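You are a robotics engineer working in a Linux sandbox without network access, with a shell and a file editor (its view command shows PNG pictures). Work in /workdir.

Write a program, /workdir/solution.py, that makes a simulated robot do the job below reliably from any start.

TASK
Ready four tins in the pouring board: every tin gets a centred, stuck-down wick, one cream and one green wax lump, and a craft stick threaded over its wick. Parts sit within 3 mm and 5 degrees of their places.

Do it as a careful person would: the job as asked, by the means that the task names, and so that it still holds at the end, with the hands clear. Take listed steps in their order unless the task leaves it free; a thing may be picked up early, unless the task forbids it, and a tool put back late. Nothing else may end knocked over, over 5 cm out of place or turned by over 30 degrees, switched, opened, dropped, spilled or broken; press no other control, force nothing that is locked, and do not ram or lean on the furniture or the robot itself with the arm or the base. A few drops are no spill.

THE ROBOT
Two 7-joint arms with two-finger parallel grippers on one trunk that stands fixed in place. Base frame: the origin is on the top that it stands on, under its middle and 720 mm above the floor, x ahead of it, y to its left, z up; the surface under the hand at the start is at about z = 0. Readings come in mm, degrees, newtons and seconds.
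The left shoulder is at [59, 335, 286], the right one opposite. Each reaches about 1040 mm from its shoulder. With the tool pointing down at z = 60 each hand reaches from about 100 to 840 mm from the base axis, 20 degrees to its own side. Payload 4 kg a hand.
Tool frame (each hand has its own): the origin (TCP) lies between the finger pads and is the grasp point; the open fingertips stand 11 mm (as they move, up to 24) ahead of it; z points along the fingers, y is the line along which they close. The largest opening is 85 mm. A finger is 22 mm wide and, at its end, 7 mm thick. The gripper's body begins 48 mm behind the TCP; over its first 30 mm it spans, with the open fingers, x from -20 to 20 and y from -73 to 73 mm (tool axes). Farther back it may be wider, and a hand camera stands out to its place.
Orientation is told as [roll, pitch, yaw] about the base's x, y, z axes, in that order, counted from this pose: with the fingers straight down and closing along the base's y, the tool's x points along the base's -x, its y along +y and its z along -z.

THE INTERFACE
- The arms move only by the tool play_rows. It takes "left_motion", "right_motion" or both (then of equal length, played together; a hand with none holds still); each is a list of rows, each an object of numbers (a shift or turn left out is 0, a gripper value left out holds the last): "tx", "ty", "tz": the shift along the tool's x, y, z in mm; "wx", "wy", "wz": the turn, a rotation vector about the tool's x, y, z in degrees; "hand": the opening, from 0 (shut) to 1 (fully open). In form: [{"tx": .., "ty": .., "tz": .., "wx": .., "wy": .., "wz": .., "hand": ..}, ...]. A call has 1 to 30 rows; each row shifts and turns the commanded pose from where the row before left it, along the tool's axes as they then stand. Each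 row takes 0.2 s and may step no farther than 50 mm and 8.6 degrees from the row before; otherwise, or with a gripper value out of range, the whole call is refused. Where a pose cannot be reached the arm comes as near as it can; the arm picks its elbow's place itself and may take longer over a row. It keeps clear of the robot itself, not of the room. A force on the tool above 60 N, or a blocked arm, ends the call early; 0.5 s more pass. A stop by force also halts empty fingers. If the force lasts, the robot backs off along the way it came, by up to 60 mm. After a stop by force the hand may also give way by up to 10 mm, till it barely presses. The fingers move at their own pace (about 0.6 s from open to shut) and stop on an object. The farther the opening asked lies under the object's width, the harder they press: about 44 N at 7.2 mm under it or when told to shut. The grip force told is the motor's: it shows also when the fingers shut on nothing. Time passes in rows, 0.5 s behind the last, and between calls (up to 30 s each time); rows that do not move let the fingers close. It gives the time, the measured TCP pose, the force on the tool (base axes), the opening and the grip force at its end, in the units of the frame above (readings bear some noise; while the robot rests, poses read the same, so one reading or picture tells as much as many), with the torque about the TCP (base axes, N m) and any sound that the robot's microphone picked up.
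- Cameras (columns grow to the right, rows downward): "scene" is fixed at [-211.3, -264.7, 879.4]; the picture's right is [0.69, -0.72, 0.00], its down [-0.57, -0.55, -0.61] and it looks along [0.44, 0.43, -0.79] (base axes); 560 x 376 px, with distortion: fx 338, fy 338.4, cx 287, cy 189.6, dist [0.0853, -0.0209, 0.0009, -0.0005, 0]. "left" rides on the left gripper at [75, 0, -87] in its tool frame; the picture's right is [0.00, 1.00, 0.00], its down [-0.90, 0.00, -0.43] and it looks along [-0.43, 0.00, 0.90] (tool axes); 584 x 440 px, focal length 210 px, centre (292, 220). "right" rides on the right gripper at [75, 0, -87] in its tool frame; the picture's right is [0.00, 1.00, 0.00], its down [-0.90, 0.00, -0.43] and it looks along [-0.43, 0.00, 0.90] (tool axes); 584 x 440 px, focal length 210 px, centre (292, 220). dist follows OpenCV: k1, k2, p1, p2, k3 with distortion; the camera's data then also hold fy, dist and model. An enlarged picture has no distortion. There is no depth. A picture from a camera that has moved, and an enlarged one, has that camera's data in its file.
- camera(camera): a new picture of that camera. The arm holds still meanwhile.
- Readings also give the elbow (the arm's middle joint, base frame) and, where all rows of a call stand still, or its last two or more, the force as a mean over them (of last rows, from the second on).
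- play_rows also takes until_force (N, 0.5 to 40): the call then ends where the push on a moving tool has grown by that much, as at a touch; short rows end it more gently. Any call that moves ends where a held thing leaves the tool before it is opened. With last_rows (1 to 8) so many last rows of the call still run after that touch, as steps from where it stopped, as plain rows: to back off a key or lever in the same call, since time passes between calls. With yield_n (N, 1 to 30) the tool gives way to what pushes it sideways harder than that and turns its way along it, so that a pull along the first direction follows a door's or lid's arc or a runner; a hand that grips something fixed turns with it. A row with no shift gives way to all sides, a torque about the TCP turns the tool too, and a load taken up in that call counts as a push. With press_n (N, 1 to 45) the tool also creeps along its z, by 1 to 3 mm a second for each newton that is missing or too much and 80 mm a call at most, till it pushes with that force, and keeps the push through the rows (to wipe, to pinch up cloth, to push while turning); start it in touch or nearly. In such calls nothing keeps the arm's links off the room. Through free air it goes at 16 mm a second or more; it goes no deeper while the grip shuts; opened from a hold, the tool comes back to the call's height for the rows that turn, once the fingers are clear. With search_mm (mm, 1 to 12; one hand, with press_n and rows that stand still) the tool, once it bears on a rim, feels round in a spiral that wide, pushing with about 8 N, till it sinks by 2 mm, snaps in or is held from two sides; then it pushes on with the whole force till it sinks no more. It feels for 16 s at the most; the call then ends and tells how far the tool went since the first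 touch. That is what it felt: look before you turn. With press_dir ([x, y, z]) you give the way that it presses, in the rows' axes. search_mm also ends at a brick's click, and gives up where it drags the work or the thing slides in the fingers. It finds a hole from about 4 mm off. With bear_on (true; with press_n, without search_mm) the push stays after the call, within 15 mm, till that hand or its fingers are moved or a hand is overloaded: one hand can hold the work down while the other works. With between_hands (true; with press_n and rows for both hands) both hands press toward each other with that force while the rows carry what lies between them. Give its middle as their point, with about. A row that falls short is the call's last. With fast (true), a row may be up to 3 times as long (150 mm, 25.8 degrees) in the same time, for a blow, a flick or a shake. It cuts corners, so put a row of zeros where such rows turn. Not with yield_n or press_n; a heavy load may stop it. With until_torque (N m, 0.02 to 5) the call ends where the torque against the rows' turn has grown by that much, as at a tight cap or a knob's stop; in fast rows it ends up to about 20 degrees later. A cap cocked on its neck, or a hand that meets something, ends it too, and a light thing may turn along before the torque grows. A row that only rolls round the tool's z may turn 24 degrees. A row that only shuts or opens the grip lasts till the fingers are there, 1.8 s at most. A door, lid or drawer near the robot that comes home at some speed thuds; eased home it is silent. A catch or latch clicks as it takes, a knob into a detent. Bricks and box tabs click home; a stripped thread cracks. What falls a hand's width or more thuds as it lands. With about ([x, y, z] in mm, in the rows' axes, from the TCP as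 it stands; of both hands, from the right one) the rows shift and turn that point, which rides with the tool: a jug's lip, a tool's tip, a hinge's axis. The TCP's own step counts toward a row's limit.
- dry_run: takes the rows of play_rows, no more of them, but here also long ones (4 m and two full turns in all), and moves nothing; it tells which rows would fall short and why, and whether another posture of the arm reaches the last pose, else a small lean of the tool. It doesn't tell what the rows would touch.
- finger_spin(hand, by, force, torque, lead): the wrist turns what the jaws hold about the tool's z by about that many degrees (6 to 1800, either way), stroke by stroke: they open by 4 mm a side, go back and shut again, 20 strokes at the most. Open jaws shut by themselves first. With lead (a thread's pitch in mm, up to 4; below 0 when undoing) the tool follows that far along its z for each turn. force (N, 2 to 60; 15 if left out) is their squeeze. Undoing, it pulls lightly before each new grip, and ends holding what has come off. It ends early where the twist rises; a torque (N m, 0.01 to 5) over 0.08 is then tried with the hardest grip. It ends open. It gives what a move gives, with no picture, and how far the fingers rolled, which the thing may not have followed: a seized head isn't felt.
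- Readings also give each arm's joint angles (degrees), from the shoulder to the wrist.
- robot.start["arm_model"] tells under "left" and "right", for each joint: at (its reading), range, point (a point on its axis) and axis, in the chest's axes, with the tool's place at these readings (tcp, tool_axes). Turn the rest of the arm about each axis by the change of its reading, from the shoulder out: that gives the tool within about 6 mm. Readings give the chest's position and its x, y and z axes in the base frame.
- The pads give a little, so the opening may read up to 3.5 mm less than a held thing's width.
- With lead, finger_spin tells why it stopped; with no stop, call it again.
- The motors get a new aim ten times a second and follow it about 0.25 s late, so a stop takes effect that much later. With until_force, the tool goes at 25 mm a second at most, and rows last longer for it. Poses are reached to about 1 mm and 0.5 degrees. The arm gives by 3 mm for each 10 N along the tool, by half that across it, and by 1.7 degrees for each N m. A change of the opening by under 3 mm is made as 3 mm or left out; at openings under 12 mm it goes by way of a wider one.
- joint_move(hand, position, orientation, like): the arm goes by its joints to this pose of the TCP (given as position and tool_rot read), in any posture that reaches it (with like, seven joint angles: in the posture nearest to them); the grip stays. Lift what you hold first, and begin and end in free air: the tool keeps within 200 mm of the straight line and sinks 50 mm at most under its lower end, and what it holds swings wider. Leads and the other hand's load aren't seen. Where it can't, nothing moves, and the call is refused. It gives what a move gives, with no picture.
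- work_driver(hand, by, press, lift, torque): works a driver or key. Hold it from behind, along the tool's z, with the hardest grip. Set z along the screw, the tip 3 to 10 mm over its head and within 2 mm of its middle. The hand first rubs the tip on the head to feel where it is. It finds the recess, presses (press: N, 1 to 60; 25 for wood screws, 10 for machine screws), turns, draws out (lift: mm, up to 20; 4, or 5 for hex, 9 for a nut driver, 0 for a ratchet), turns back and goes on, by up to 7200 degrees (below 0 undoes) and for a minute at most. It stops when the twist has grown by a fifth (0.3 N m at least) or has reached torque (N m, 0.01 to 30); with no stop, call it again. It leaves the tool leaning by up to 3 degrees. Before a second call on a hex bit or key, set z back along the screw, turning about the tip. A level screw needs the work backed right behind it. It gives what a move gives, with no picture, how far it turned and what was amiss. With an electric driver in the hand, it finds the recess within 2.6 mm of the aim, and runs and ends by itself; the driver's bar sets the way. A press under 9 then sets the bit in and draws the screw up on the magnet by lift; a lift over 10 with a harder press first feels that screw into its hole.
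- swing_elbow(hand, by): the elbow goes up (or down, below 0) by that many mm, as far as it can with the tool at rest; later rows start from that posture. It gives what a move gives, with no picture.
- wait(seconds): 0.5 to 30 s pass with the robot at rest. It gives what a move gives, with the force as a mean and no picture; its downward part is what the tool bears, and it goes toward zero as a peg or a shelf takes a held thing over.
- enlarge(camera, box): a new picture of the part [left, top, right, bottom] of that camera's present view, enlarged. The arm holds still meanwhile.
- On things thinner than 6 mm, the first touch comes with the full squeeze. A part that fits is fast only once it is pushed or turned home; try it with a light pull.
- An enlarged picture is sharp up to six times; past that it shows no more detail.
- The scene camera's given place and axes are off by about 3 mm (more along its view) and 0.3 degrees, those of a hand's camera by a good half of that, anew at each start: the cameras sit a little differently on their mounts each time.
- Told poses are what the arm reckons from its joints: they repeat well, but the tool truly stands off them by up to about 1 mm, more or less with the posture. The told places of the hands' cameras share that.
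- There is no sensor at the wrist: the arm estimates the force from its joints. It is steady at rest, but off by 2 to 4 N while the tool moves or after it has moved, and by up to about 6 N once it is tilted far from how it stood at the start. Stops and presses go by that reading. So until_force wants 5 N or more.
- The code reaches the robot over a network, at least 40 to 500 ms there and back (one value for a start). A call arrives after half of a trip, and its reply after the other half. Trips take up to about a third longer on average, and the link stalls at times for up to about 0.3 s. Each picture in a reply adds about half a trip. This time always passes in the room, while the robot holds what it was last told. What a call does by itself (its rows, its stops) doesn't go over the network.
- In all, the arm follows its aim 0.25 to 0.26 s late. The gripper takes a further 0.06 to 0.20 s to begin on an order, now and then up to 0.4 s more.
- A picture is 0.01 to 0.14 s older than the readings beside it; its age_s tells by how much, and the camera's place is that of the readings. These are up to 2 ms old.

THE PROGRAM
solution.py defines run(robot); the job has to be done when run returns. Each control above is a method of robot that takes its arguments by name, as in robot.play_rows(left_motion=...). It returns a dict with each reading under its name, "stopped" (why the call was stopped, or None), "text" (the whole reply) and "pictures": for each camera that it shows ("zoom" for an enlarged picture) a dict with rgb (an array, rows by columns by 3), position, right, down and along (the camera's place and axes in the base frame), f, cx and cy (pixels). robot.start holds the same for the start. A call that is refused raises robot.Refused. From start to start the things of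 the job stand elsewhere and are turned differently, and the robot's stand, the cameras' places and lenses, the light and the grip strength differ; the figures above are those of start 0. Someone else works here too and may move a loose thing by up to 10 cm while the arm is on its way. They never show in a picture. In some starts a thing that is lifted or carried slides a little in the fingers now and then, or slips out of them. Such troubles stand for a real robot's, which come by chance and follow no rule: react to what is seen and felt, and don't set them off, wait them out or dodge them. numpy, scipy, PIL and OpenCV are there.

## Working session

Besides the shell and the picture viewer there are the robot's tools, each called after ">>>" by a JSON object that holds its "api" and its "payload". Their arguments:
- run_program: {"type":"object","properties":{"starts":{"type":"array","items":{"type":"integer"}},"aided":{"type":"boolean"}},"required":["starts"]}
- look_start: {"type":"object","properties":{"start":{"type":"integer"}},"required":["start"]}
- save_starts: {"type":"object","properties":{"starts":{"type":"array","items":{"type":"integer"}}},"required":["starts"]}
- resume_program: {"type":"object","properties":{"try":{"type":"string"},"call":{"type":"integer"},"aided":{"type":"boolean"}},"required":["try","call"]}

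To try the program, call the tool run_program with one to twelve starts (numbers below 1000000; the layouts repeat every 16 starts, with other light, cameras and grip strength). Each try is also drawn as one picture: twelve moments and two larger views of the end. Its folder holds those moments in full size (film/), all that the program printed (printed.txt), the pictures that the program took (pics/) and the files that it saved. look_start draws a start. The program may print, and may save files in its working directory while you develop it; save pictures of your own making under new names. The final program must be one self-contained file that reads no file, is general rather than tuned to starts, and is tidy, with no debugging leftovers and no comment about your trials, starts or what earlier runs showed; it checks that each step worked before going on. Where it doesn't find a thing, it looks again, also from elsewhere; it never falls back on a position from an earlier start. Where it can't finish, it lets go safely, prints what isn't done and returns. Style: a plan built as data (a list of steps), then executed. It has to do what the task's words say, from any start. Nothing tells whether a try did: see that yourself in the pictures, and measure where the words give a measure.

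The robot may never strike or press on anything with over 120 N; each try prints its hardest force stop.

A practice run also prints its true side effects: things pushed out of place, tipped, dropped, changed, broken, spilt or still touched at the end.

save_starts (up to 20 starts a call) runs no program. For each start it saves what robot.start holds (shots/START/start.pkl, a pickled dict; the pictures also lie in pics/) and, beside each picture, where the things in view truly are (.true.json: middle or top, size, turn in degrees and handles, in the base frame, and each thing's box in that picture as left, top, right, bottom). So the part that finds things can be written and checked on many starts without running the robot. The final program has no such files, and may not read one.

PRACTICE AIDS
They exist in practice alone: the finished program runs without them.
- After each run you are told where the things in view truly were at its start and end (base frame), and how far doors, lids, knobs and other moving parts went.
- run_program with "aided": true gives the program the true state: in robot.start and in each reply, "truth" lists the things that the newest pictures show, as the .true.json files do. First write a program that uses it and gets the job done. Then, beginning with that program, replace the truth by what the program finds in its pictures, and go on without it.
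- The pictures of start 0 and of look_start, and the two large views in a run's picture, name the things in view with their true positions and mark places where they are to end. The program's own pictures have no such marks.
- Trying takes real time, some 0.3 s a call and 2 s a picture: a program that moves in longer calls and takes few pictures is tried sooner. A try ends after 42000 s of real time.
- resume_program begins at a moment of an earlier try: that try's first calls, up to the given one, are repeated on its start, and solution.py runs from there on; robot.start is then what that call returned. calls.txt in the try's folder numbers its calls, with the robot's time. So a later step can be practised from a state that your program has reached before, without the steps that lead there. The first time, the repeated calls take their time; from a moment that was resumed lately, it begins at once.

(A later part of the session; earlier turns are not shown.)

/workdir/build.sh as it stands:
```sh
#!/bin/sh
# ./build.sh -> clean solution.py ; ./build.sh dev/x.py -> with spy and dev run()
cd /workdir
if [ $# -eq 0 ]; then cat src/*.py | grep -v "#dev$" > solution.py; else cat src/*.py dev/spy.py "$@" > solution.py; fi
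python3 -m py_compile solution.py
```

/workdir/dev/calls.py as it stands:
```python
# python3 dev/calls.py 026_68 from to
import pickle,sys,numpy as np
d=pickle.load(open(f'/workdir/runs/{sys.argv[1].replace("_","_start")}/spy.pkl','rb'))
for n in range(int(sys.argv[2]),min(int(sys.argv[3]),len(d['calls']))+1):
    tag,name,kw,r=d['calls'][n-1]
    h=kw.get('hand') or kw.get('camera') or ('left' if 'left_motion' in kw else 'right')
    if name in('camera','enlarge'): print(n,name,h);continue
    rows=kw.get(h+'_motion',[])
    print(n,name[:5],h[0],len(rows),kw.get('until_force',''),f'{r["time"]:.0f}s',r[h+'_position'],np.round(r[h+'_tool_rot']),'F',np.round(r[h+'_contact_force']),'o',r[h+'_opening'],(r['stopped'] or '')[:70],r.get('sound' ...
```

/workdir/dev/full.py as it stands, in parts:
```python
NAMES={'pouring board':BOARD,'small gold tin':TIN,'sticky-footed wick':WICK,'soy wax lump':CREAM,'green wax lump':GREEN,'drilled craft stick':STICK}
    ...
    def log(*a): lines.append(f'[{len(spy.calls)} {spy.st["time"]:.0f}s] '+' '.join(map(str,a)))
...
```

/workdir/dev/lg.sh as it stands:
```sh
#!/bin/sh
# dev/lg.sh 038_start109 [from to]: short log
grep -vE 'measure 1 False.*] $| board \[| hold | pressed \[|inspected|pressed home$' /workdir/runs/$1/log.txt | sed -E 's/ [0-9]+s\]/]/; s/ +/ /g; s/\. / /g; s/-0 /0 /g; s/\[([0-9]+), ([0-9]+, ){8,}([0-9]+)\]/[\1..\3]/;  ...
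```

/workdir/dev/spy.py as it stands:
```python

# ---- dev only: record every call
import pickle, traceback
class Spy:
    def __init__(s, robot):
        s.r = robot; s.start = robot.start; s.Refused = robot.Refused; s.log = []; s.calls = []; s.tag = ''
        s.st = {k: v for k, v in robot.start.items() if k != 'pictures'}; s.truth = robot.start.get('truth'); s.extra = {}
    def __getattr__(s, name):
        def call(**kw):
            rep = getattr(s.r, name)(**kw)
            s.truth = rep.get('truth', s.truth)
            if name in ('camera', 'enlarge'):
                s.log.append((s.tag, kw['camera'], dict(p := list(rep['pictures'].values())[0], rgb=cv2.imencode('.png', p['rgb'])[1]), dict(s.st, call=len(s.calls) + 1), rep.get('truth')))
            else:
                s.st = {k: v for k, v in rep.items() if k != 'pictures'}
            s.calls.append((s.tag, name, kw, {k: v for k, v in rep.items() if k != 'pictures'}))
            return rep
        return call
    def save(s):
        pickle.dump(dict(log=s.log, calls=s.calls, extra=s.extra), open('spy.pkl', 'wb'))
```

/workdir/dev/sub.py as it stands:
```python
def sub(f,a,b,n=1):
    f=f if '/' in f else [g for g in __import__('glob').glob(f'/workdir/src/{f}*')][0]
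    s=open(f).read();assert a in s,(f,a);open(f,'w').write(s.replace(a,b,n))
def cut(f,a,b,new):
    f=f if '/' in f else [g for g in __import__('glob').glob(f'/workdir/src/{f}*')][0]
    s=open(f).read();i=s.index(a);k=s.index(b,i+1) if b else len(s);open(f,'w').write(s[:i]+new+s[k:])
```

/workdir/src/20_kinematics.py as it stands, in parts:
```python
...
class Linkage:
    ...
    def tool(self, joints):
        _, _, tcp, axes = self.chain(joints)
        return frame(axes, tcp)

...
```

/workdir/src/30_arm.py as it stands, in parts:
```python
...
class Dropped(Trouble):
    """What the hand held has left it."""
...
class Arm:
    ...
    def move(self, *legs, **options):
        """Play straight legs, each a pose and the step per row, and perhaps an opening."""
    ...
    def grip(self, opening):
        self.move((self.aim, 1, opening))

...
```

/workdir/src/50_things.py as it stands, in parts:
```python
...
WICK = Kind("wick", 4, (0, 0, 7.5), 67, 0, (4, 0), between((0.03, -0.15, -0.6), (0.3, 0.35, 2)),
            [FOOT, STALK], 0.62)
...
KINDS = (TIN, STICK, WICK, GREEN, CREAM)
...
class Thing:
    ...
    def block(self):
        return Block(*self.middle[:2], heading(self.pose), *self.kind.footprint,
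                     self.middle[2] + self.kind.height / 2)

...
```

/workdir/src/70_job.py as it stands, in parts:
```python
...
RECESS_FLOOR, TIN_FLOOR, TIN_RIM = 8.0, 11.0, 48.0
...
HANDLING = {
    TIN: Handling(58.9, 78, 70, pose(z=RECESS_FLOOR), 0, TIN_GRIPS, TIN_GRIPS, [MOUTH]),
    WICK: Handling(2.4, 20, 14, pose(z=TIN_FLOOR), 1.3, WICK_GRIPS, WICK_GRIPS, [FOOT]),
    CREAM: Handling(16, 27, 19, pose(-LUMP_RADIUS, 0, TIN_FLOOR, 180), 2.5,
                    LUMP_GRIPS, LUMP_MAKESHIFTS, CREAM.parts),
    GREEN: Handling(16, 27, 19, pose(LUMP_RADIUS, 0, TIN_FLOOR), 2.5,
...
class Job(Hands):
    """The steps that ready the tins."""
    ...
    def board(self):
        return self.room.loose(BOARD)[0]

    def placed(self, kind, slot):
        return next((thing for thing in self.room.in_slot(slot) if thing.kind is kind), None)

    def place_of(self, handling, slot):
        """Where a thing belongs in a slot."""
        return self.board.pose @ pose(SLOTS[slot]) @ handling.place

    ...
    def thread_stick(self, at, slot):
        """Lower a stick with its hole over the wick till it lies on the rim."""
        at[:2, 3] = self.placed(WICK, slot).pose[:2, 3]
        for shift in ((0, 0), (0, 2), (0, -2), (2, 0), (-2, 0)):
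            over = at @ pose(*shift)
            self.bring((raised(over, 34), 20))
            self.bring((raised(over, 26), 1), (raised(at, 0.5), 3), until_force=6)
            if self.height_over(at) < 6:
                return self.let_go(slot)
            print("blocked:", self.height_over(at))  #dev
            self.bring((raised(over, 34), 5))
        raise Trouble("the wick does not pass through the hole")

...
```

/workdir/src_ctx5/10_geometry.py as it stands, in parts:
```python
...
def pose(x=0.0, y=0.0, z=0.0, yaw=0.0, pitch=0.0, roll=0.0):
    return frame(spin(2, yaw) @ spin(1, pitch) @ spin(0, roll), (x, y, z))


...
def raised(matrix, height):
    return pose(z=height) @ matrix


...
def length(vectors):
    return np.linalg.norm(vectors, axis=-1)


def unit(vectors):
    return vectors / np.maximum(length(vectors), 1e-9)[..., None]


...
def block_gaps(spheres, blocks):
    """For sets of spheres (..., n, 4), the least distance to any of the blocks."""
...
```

View /workdir/pics/m.png

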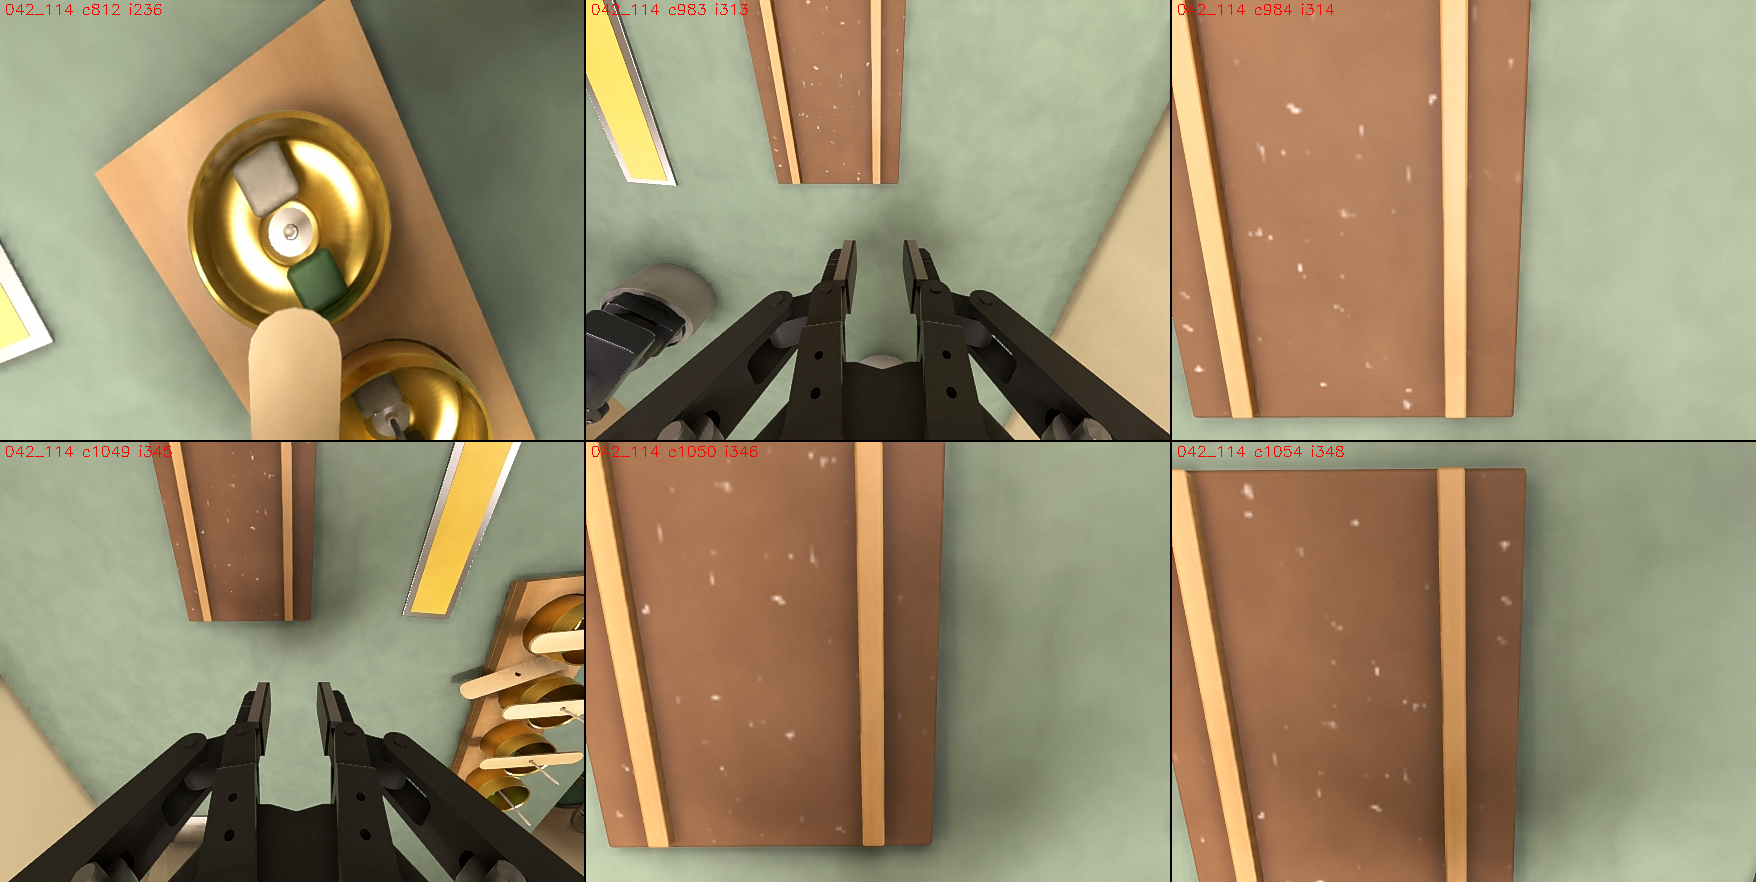

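```bash
cd /workdir && echo 82; dev/lg.sh 042_start82 108 210 | cut -c1-150 | grep -v "measure\|hold\|took"; python3 dev/calls.py 042_82 120 128 | cut -c1-200; dev/lg.sh 042_start82 630 665 | cut -c1-150; grep -n "wick\|inspected" runs/042_start82/log.txt | head -12 | cut -c1-150; echo 114;  dev/lg.sh 042_start114 360 495 | cut -c1-150; echo 124;  python3 dev/calls.py 042_124 356 364 | cut -c1-200
```

```text
82
[125] !! the right arm was stopped: stopped in row 5 (right hand): the arm was blocked; the commanded pose is now the me
[138] 05 tin 3, set in
[156] let go [0.4 0.3 6.3 0.1 0 0.3]
[189] !! the tin jammed
[201] 07 tin 4, set in
120 play_ r 4  251s [245.0, 346.7, 117.9] [   0.    0. -132.] F [-1.  1. -2.] o 0.0  
121 play_ r 4  253s [243.1, 374.6, 83.9] [   0.    0. -132.] F [-1.  0.  1.] o 0.0  
122 play_ r 10 7 255s [244.0, 374.8, 78.2] [  -0.    0. -132.] F [-2.  0. -0.] o 0.0 stopped in row 7 (right hand): the force on the tool changed by as muc 
123 play_ r 14  259s [242.2, 376.8, 71.2] [  -1.    1. -132.] F [-1.  2. 23.] o 0.0  
124 play_ r 8  261s [242.2, 376.7, 71.0] [  -1.    2. -132.] F [-1.  0. 37.] o 0.0  
125 play_ r 5  263s [242.2, 375.8, 71.7] [  -1.    2. -132.] F [-1. -3.  4.] o 0.0 stopped in row 5 (right hand): the arm was blocked; the commanded pose 
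126 play_ r 1  264s [242.7, 376.9, 72.1] [  -1.    2. -132.] F [-0. -2.  4.] o 8.0  
127 play_ r 6  266s [242.4, 376.5, 133.6] [  -1.    2. -132.] F [-0. -1. -0.] o 8.0  
128 play_ r 1  267s [242.4, 376.5, 133.5] [  -1.    2. -132.] F [-0. -1.  0.] o 0.0  
[634] let go [ -0.8 -0.8 -15.7 -0.2 0.1 15 ]
[637] !! the wick is off its place
[646] took right cost 16 grip 0.0 open 2.4 inhand [-0.2 0 0.3 0.1 -0.1 -0.1]
[653] let go [ -0.5 -0.5 -11.5 0.1 -0.1 14.9]
[660] 22 tin 2, contents checked
62:[244 463s] 09 tin 1, wick
69:[267 503s]   inspected [ 0.5 -0.6  0. ] 0.8
70:[267 503s] 10 tin 2, wick
77:[289 535s]   inspected [ 0.5 -0.1  0. ] 0.88
78:[289 535s] 11 tin 3, wick
85:[312 574s]   inspected [ 0.3 -0.2  0. ] 0.89
86:[312 574s] 12 tin 4, wick
93:[337 617s]   inspected [-0.  -0.5  0. ] 1.0
105:[381 686s]   inspected [ 0.9 -0.2  0.7] 0.86
117:[428 765s]   inspected [0.5 0.  0.6] 0.93
125:[454 808s]   inspected [ 0.7 -0.3  0.1] 0.84
137:[497 871s]   inspected [ 0.9 -0.8 -0.7] 0.78
114
[361] let go [ -0.7 -0.5 -11.6 0.1 -0.2 0.2]
[364] 11 tin 3, wick
[373] measure 2 True 2 [188.8 122.1 4 0 0 0 ] [98 97 27] 
[378] took right cost 253 grip 75.0 open 2.4 inhand [-0.2 0 -0.2 0.2 0 -0.2]
[385] let go [ -1.3 -0.6 -12.2 0 0 29.9]
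[388] !! the wick is off its place
[398] took right cost 88 grip 75.0 open 2.4 inhand [-0.3 0 0 -0.1 0.1 0.1]
[405] let go [ -1 -0.3 -12.5 0 -0.1 29.9]
[408] !! the wick is off its place
[417] took right cost 88 grip 75.0 open 2.4 inhand [0 0 0.2 -0.1 -0.1 -0.2]
[424] let go [ -1.9 0 -12.2 0.1 0.2 29.9]
[427] !! the wick is off its place
[436] took right cost 88 grip 75.0 open 2.4 inhand [-0.3 0 0.3 0 0.1 -0.2]
[443] let go [ -0.6 -0.6 -11.9 -0.1 -0.1 30.2]
[446] 12 tin 4, wick
[456] measure 2 True 2 [152.9 93.5 4 0 0 0 ] [97 96 20] 
[461] took left cost 295 grip 0.0 open 2.4 inhand [ 0.3 0 -0.5 0.3 0 -0.1]
[468] let go [ -1 0.1 -10.5 -0.2 0.2 -150.1]
[471] !! the wick is off its place
[473] 13 tin 1, cream lump
[480] measure 2 True 4 [85, 110] [515.3 461.5 0 0 0 -12.9] [100 100 55] 
[485] took left cost 164 grip 0.0 open 15.9 inhand [ 0.1 0 0.3 0 -0.1 0 ]
[488] let go [ 505.3 95.4 2.4 0 -0.1 -164.9]
[490] !! the cream lump was set down for a better grip
124
356 camera left
357 enlarge left
358 joint l 0  557s [98.5, 437.8, 105.6] [-27.  -2. -13.] F [-1. -2.  0.] o 26.8  
359 joint l 0  560s [81.7, 424.7, 112.9] [-22. -23. -32.] F [-0. -1.  1.] o 26.8  
360 play_ l 6  562s [73.8, 417.2, 120.6] [ -9. -33. -49.] F [-2. -0. -0.] o 26.8  
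361 play_ l 4  562s [73.8, 417.1, 120.5] [ -9. -33. -49.] F [-2. -0. -0.] o 26.8  
362 play_ l 2  563s [74.0, 417.0, 122.6] [ -9. -33. -49.] F [-1. -0. -2.] o 26.8  
363 play_ l 1  564s [74.0, 417.0, 122.6] [ -9. -33. -49.] F [-1. -0. -2.] o 26.8  
364 joint l 0  573s [21.4, 492.7, 107.4] [  0.  15. 122.] F [-1. -2. -0.] o 26.8  
```

```bash
cd /workdir && cat dev/lg.sh; cat > dev/wk.py <<'E'
# wick placements: grip cost, inspected offset, truth offset
import pickle,glob,sys,re,numpy as np
for r in sorted(sum((glob.glob(f'/workdir/runs/{a}*') for a in sys.argv[1:]),[])):
    L=open(r+'/log.txt').read().split('\n');tag='';out=[]
    for l in L:
        m=re.match(r'\[(\d+) \d+s\] (\d\d) (.*)',l)
        if m: tag=m[3];first=True
        if ', wick' in tag and 'secured' not in tag or 'checked' in tag:
            if 'took' in l: out.append(l.split()[3][0]+l.split()[7])
            if 'inspected' in l and ('wick' in tag or first): out.append(('' if 'wick' in tag else 'C')+tag[4]+':'+','.join(l.split('[')[2].replace(']',' ').split()[:2]));first=False
            if '!!' in l: out.append('!!');first=True
    print(r[14:],*out)
E
python3 dev/wk.py 042 036 | cut -c1-330
```

```text
#!/bin/sh
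# dev/lg.sh 038_start109 [from to]: short log
grep -vE 'measure 1 False.*] $| board \[| hold | pressed \[|inspected|pressed home$' /workdir/runs/$1/log.txt | sed -E 's/ [0-9]+s\]/]/; s/ +/ /g; s/\. / /g; s/-0 /0 /g; s/\[([0-9]+), ([0-9]+, ){8,}([0-9]+)\]/[\1..\3]/; s/tin [1-4], [a-z ]+: //' | uniq | awk -v a=${2:-0} -v b=${3:-99999} '{n=substr($1,2)+0; if(n>=a&&n<=b) print substr($0,1,120)}'
036_start100 l0.0 1:0.1,-0.8 l0.0 2:0.9,-0.8 l0.0 3:-0.7,-0.7 l0.0 4:0.5,-1.3 !! 4:0.5,-1.3 4:0.3,-0.7 C1:0.2,-0.7 C2:0.9,-0.7 C3:-0.6,-0.6 C4:0.3,-0.7
036_start80 r75.0 1:-0.3,-0.3 r0.0 2:-0.5,-0.8 r105.0 3:0.2,0.7 r105.0 4:-0.4,0.2 C1:-0.2,-0.2 C2:-0.3,-0.6 C3:0.3,0.7 C4:-0.3,0.2
036_start82 l105.0 1:0.,-0.8 l105.0 2:0.3,-0.1 l0.0 3:0.,-0.7 l0.0 4:-0.1,-0.5 C2:0.3,-0.1 C3:1.5,-0.4 C4:-0.2,-0.5
036_start85 l0.0 1:-0.3,0.3 l0.0 2:-0.5,-0.6 l105.0 3:-0.3,-0.1 l105.0 4:-0.3,-0.6 C1:-0.3,0.2 C2:-0.5,-0.5 C3:-0.3,-0. C4:-0.3,-0.7
036_start87 l210.0 1:0.3,-0.3 l210.0 2:-0.1,-0. l210.0 3:0.1,-0.2 l210.0 4:-1.1,-5.7 !! 4:-1.1,-5.7 4:-0.4,-0.1 C1:0.3,-0.3 C2:0.,-0.1 C3:0.2,-0.3 C4:-0.5,-0.4
036_start91 l0.0 1:0.,0. l0.0 2:-0.3,0.4 !! l75.0 3:-0.4,-0.1 !! l150.0 4:0.1,0.4 C1:0.,0.2 C2:-0.3,0.4 C3:-0.5,-0.1 C4:-0.,0.3
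036_start92 r0.0 1:0.6,0.1 r0.0 2:0.2,-0.3 r0.0 3:-0.5,0.1 r105.0 4:0.2,-1.2 C1:0.6,0.2 C2:0.2,-0.2 C3:-0.5,0.1
036_start99 l0.0 1:-0.9,0.1 l0.0 2:-0.8,0.2 l0.0 3:-0.6,0.5 l0.0 4:-0.7,-0.6 C1:-0.9,-0.3 C2:-0.7,0. C3:-0.5,0.3 C4:-0.5,-0.7
042_start105 l0.0 1:-0.4,-0.3 l0.0 2:0.2,0.3 l0.0 3:-0.2,-0.5 l0.0 4:-0.5,0.2 C1:-0.4,-0.3 C2:0.2,0.4 C3:-0.2,-0.2 C4:-0.4,0.2
042_start112 l0.0 1:-0.5,0.2 l0.0 2:-0.2,-0.4 l0.0 3:-0.1,0.5 l105.0 4:0.2,0.6 C1:-0.3,0. C2:-0.2,-0.7 C3:-0.1,0.3 C4:0.3,0.4
042_start114 r0.0 1:0.2,-0.4 r0.0 2:-0.5,0.9 r75.0 3:0.2,1.4 !! 3:0.2,1.5 r75.0 3:-0.9,-1.1 !! 3:-0.9,-1. r75.0 3:0.2,1.5 !! 3:0.2,1.6 r75.0 3:-0.4,-0.7 l0.0 4:0.6,1.5 !! 4:0.4,-0.3 C1:1.5,-0.1 r0.0 C2:-0.3,1.2 C3:-0.4,-0.6 C4:0.6,-0.7
042_start117 l0.0 1:0.2,-0.5 l0.0 2:0.9,-0.9 l105.0 3:0.9,-0.7 l105.0 4:-0.7,-1.1 !! 4:-0.7,-1.1 C1:0.1,-0.4 C2:0.8,-0.7 C3:0.8,-0.8 C4:-0.8,-1.2 l0.0
042_start124 l0.0 1:0.4,-0.3 l0.0 2:0.4,-0.6 l0.0 3:1.1,0. l0.0 4:0.9,-1. !! 4:0.8,-1. C1:0.4,-0.3 C2:0.4,-0.6 C3:1.1,-0. C4:0.9,-1. l0.0
042_start82 r0.0 1:0.5,-0.6 r0.0 2:0.5,-0.1 r75.0 3:0.3,-0.2 l0.0 4:-0.,-0.5 C1:1.4,0.4 r0.0 !! C1:-0.2,1.5 r0.0 C2:0.6,-0.1 C3:0.4,-0.2 C4:0.,-0.9
042_start85 l0.0 1:-0.1,-0.3 l105.0 2:0.3,-0.4 l0.0 3:-0.4,-0.6 l105.0 4:-1.3,-1.4 !! 4:-1.4,-1.4 l0.0 4:0.,-0.5 C1:-0.1,-0.3 C2:0.2,-0.4 C3:-0.2,-0.6 C4:0.2,-0.7
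042_start92 r0.0 1:0.3,0.3 r0.0 2:0.4,0.4 r0.0 3:-0.3,-0.1 r105.0 4:0.1,-1.1 C1:0.2,0.3 C2:0.,0.8 C3:-0.3,0.2 C4:0.1,-1.
```

```bash
cd /workdir && cat dev/drops.py dev/load.py; cat src/40_view.py | head -110; python3 dev/calls.py 042_114 883 892 | cut -c1-120; python3 dev/show.py 1 042_114:827,886,887,889,890,852
```

```text
LAST=1
def after(job,spy,log):
    rng=np.random.default_rng(int(abs(job.board.pose[0,3])*100));rec=[];spy.extra['drops']=rec
    N={v:k for k,v in NAMES.items()}
    for kind in (WICK,STICK,TIN,CREAM,GREEN):
        for slot in range(2 if kind.period==90 else 4):
            spy.tag='fetch'
            try:
                try: grip=job.fetch(kind,slot)
                except Moved: job.clear_hands();grip=job.fetch(kind,slot)
                arm=job.holder;a=arm.aim;b=job.place_of(HANDLING[kind],slot)[:3,3]-a[:3,3];b[2]=0
                u=unit(b);s=rng.uniform(0,max(10,length(b)-170));step=rng.uniform(10,30)
                job.forget_held()
                try: arm.move((pose(*u*s)@raised(a,8),step),(pose(*u*(s+3*step))@raised(a,12),step,HANDLING[kind].open_to))
                except Trouble as t: log('!!',t);arm.grip(HANDLING[kind].open_to)
                p=arm.tool[:3,3]*[1,1,0];spy.tag='wide'
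                cam=job.camera_over(p,300);cam.take()
                T=[t for t in spy.truth if t['name']==N[kind] and all(length((t['centre']-o.middle)[:2])>9 for o in job.room.things if o.kind is kind) and all(length((np.array(t['centre'])-r['centre']))>9 for r in rec)]
                if not T: log('drop',kind.name,'not seen');continue
                t=dict(min(T,key=lambda t:length(t['centre']-p)),i=len(spy.log));rec.append(t)
                log('drop',kind.name,np.round(t['centre']),'tilt',t.get('tilt'),'dist',round(length((t['centre']-p)[:2])))
                spy.tag='half'
                for left in (30,262): cam.take([left,15,left+292,235])
                c=np.array(t['centre'],float);cam=job.camera_over(c,215);spy.tag='close'
                cam.close_up(c+ring(max(kind.footprint[0]+kind.footprint[2],kind.height/2)+3,[0]))
                job.room.things.append(Thing(CREAM if kind is not TIN else TIN,pose(*c[:2]),slot=7)) if kind is TIN else 0
                job.room.refuted.append(Thing(kind,pose(*c[:2])))
            except Trouble as t:
                log('!!',kind.name,t)
                with suppress(Trouble): job.clear_hands()
import glob,pickle,sys,json,os
sys.path.insert(0,'/workdir/dev')
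from an import save
for _f in sorted(glob.glob('/workdir/src/[0-8]*.py')): exec(compile(open(_f).read(),_f,'exec'))
np.set_printoptions(precision=2,suppress=True,linewidth=200)
def robot_spheres(st):
    out=[]
    for h in ('left','right'):
        out.append(Linkage(h).spheres(np.array(st[h+'_joint angles'])[None],hand_spheres(min(85,st[h+'_opening'])))[0])
    return np.vstack(out)
def draw_block(im,b,cells,col):
    T=pose(b.x,b.y,0,b.yaw);hx,hy=b.half_x+b.radius,b.half_y+b.radius
    P=carry(T,[(hx,hy,0),(-hx,hy,0),(-hx,-hy,0),(hx,-hy,0)]);c=cells[1,0,0]-cells[0,0,0]
    cv2.polylines(im,[np.int32(np.round((P[:,1::-1]-cells[0,0,1::-1])/c))],True,col,1)
def load(r):
    d=pickle.load(open(f'/workdir/runs/{r}/spy.pkl','rb'))
    for l in d['log']: l[2]['rgb']=cv2.imdecode(l[2]['rgb'],1)
    return d
def views(d,tag=None,cams=None):
    if 'cams' not in d:
        d['cams']={h:Camera(None) for h in ('left','right')}
        for h,c in d['cams'].items():
            V=[View(p,c,robot_spheres(st)) for t,cc,p,st,tr in d['log'] if cc==h and t=='map']
            if V: c.learn_table_tone(V)
            if h in d['extra']: c.table_tone,c.mount_error=d['extra'][h]
    out=[]
    for i,(t,c,p,st,tr) in enumerate(d['log']):
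        if tag is None or (tag in t if isinstance(tag,str) else i in tag):
            v=View(p,d['cams'][c],robot_spheres(st));v.rgb=p['rgb'];v.st=st;v.truth=tr;v.tag=t;v.i=i;v.side=c
            r,pi,y=st[c+'_tool_rot'];v.tool=pose(*st[c+'_position'],y,pi,r)@TOLD_ZERO;out.append(v)
    return out
def overlay(v,things,im=None,col=(255,0,255),label=True):
    im=v.rgb.copy() if im is None else im
    for t in things:
        for cl,_ in t.kind.parts:
            P,_n=outline(v,t.pose,cl);px=v.pixels(carry(t.pose,P))
            for u in px[::max(1,len(px)//60)]: cv2.circle(im,tuple(np.int32(np.clip(u,-999,999)*8)),6,col,-1,cv2.LINE_AA,3)
        if label: cv2.putText(im,f'{t.kind.name[0]}{t.support*100:.0f}',tuple(np.int32(np.clip(px.max(0),10,[540,430]))),0,.4,(0,0,255),1)
    return im
def job_at(r,step,call=None):
    d=pickle.load(open(f'/workdir/runs/{r}/spy.pkl','rb'));n,s=d['extra']['states'][step];st={}
    for c in d['calls'][:call or n]: st.update(c[3])
    class R: start=st
    job=Job(R);r=job.room
    r.table,r.half_size,fx,th,arms=pickle.loads(s);r.fixtures=ROBOT_POSTS+[Block(*b) for b in fx if b[3]>40];r.things=[Thing((BOARD,*FORMS)[k],p,1.,s) for k,p,s in th]
    for a,(rest,tone,err,cal) in zip(job.arms,arms): a.rest=rest;a.camera.table_tone=tone;a.camera.mount_error=err;a.camera.calibrated=cal
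    return job

# ------------------------------------------------------------------ pictures

PICTURE_SIZE = np.array([584.0, 440.0])
FOCAL = 209.5
MOUNT_SPREAD = np.array([1.2, 1.2, 2.5, 0.17, 0.17, 0.17])
CARD_HEIGHT, CARD_SLOPE = 280.0, 0.53


def tones(rgb):
    """Per pixel, as logarithms: red and blue against green, and green against its surroundings."""
    red, green, blue = np.moveaxis(np.log(cv2.GaussianBlur(rgb + np.float32(4), (0, 0), 0.8)), 2, 0)
    return np.dstack([red - green, blue - green, green - cv2.blur(green, (91, 91))])


def sample(image, pixels):
    pixels = pixels.astype(np.float32)
    return cv2.remap(image, pixels[..., 0], pixels[..., 1], cv2.INTER_LINEAR,
                     borderMode=cv2.BORDER_REPLICATE)


class View:
    """A picture with the place of the camera that took it."""

    def __init__(self, picture, camera, robot_spheres):
        self.camera = camera
        self.raw = tones(picture["rgb"])
        self.lit = picture["rgb"][..., 1] > 28
        self.images = {}
        axes = np.column_stack([picture["right"], picture["down"], picture["along"]])
        self.told = frame(Rotation.from_matrix(axes).as_matrix(), picture["position"])
        self.focal = picture["f"]
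        self.centre = np.array([picture["cx"], picture["cy"]]) - 0.5
        self.open = self.past(robot_spheres)

    @property
    def pose(self):
        return self.told @ twisted(self.camera.mount_error)

    @property
    def tone(self):
        return self.raw - self.camera.table_tone

    def image(self, measure):
        """The picture as some measure of its tones."""
        if measure not in self.images:
            self.images[measure] = measure(self.tone)
        return self.images[measure]

    def past(self, spheres):
        """A coarse mask of the pixels whose rays miss the spheres."""
        grid = np.dstack(np.meshgrid(*[np.arange(1.5, size, 4) for size in PICTURE_SIZE]))
        rays = unit(np.dstack([(grid - self.centre) / self.focal, np.ones(grid.shape[:2])]))
        centres, radii = carry(inverse(self.pose), spheres[:, :3]), 1.12 * spheres[:, 3] + 1.8
        outside = length(centres) > radii + 10
        grazing = np.sqrt(length(centres[outside]) ** 2 - radii[outside] ** 2)
        return np.all(rays @ centres[outside].T < grazing, axis=2)

    def pixels(self, points, seat=None):
        local = carry(inverse(self.pose if seat is None else self.told @ seat), points)
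        return self.centre + self.focal * local[..., :2] / np.maximum(local[..., 2:], 1.0)

    def scale(self, point):
        """Pixels per mm near a point."""
        return self.focal / max(carry(inverse(self.pose), point)[2], 1.0)

    def shows(self, points):
        """Which points lie in the picture and are not hidden by the robot."""
        pixels = self.pixels(points)
        inside = np.clip(pixels, 2, PICTURE_SIZE - 3)
        cells = (inside // 4).astype(int)
        return np.all(inside == pixels, axis=-1) & self.open[cells[..., 1], cells[..., 0]]

    def from_above(self, mask, cells):
        """A mask over the picture, laid out on a grid of points, and which of these are seen."""
        seen = self.shows(cells)
        return sample(mask.astype(np.float32), self.pixels(cells)) * seen, seen

    def table_mask(self):
        red, blue, _ = np.moveaxis(self.tone, 2, 0)
        mask = (np.abs(red) < 0.08) & (np.abs(red + blue + 0.04) < 0.13) & self.lit
        return cv2.medianBlur(mask.astype(np.uint8), 5)


class Camera:
    """A hand's camera, with what has been learnt about its colours and its seat."""

    def __init__(self, arm):
        self.arm = arm
        self.table_tone = np.zeros(3, np.float32)
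        self.mount_error = np.zeros(6)
        self.calibrated = False

    def take(self, box=None):
        arm = self.arm
        if box is None:
            picture = arm.link.call("camera", camera=arm.side)["pictures"][arm.side]
        else:
            picture = arm.link.call("enlarge", camera=arm.side, box=box)["pictures"]["zoom"]
        return View(picture, self, np.vstack([arm.body(), arm.partner.body()]))

    def close_up(self, points, border=8.0):
        """An enlarged picture of some points, with a border of so many mm."""
        local = carry(inverse(self.arm.tool @ CAMERA_MOUNT), points)
        depth = np.maximum(local[:, 2:], 20)
        pixels = PICTURE_SIZE / 2 + FOCAL * local[:, :2] / depth
        low = (pixels - border * FOCAL / depth).min(axis=0).clip(0, PICTURE_SIZE)
        high = (pixels + border * FOCAL / depth).max(axis=0).clip(0, PICTURE_SIZE)
        half = PICTURE_SIZE / 2 * np.clip(max((high - low) / PICTURE_SIZE), 1 / 6, 1)
        if half[0] > 0.47 * PICTURE_SIZE[0]:
883 enlarge left
884 joint l 0  1477s [220.9, 342.7, 213.0] [  0.   0. 139.] F [1. 2. 1.] o 23.1  
885 enlarge left
886 enlarge left
887 joint l 0  1481s [228.8, 344.7, 212.6] [  0.   0. 139.] F [-0.  0.  1.] o 23.1  
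888 enlarge left
889 enlarge left
890 joint l 0  1487s [340.7, 454.6, 382.6] [  0.   0. 139.] F [1. 1. 1.] o 23.1  
891 enlarge left
892 enlarge left
```

View /workdir/pics/m.png

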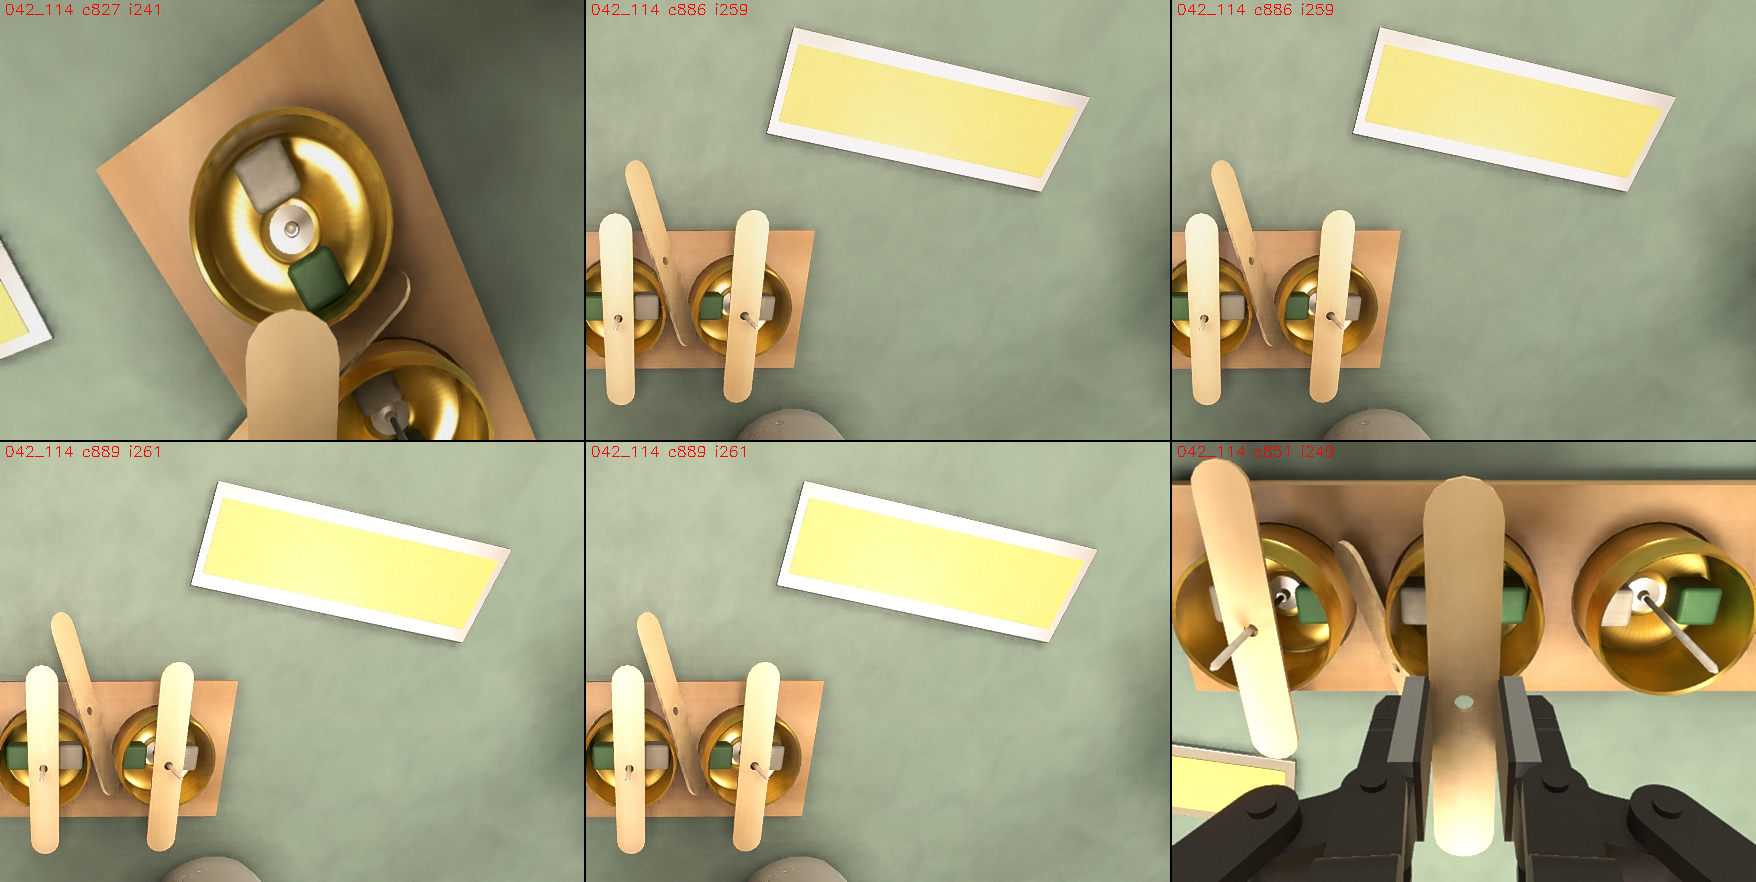

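```bash
cd /workdir && python3 - <<'E'
exec(open('dev/sub.py').read())
sub('70','pose(z=TIN_FLOOR), 1.3,','pose(z=TIN_FLOOR), 1.7,')
sub('70','''        at[:2, 3] = self.placed(WICK, slot).pose[:2, 3]
        for shift in''','''        at[:2, 3] += 0.8 * (self.placed(WICK, slot).pose - at)[:2, 3]
        for shift in''')
E
cat > dev/inject.py <<'E'
PATIENCE=60;LAST=29
def before(job,spy,log,plan):
    rng=np.random.default_rng(int(spy.start['pictures']['scene']['rgb'].astype(int).sum()));count=Counter()
    when={k:rng.integers(1,5) for k in globals().get('DROP',KINDS)};N={v:k for k,v in NAMES.items()};old=Job.come_over
    def come_over(self,arm,handling,slot,grip):
        if self.holder:
            kind=self.held.kind;count[kind]+=1
            if count[kind]==when.get(kind):
                a=arm.aim;b=(self.place_of(handling,slot)[:3,3]-a[:3,3])*[1,1,0];u=unit(b)
                for _ in range(50):
                    s=max(0,rng.uniform(-.3,1))*length(b);step=rng.uniform(8,25) if s else 1
                    if block_gaps(np.r_[(a[:3,3]+u*(s+2*step))*[1,1,0],0][None],[self.board.block()])>globals().get('OFF',25): break
                arm.load_width=0
                with suppress(Trouble): arm.move((pose(*u*s)@raised(a,8),max(8,step)),(pose(*u*(s+3*step))@raised(a,12),step,HANDLING[kind].open_to))
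                trail=arm.trail;arm.grip(HANDLING[kind].open_to);arm.trail=trail
                log('DROP',kind.name,arm.tool[:3,3],round(s));raise Dropped('injected')
        return old(self,arm,handling,slot,grip)
    Job.come_over=come_over
E
./build.sh dev/full.py dev/inject.py
```

```text
(no output)
```

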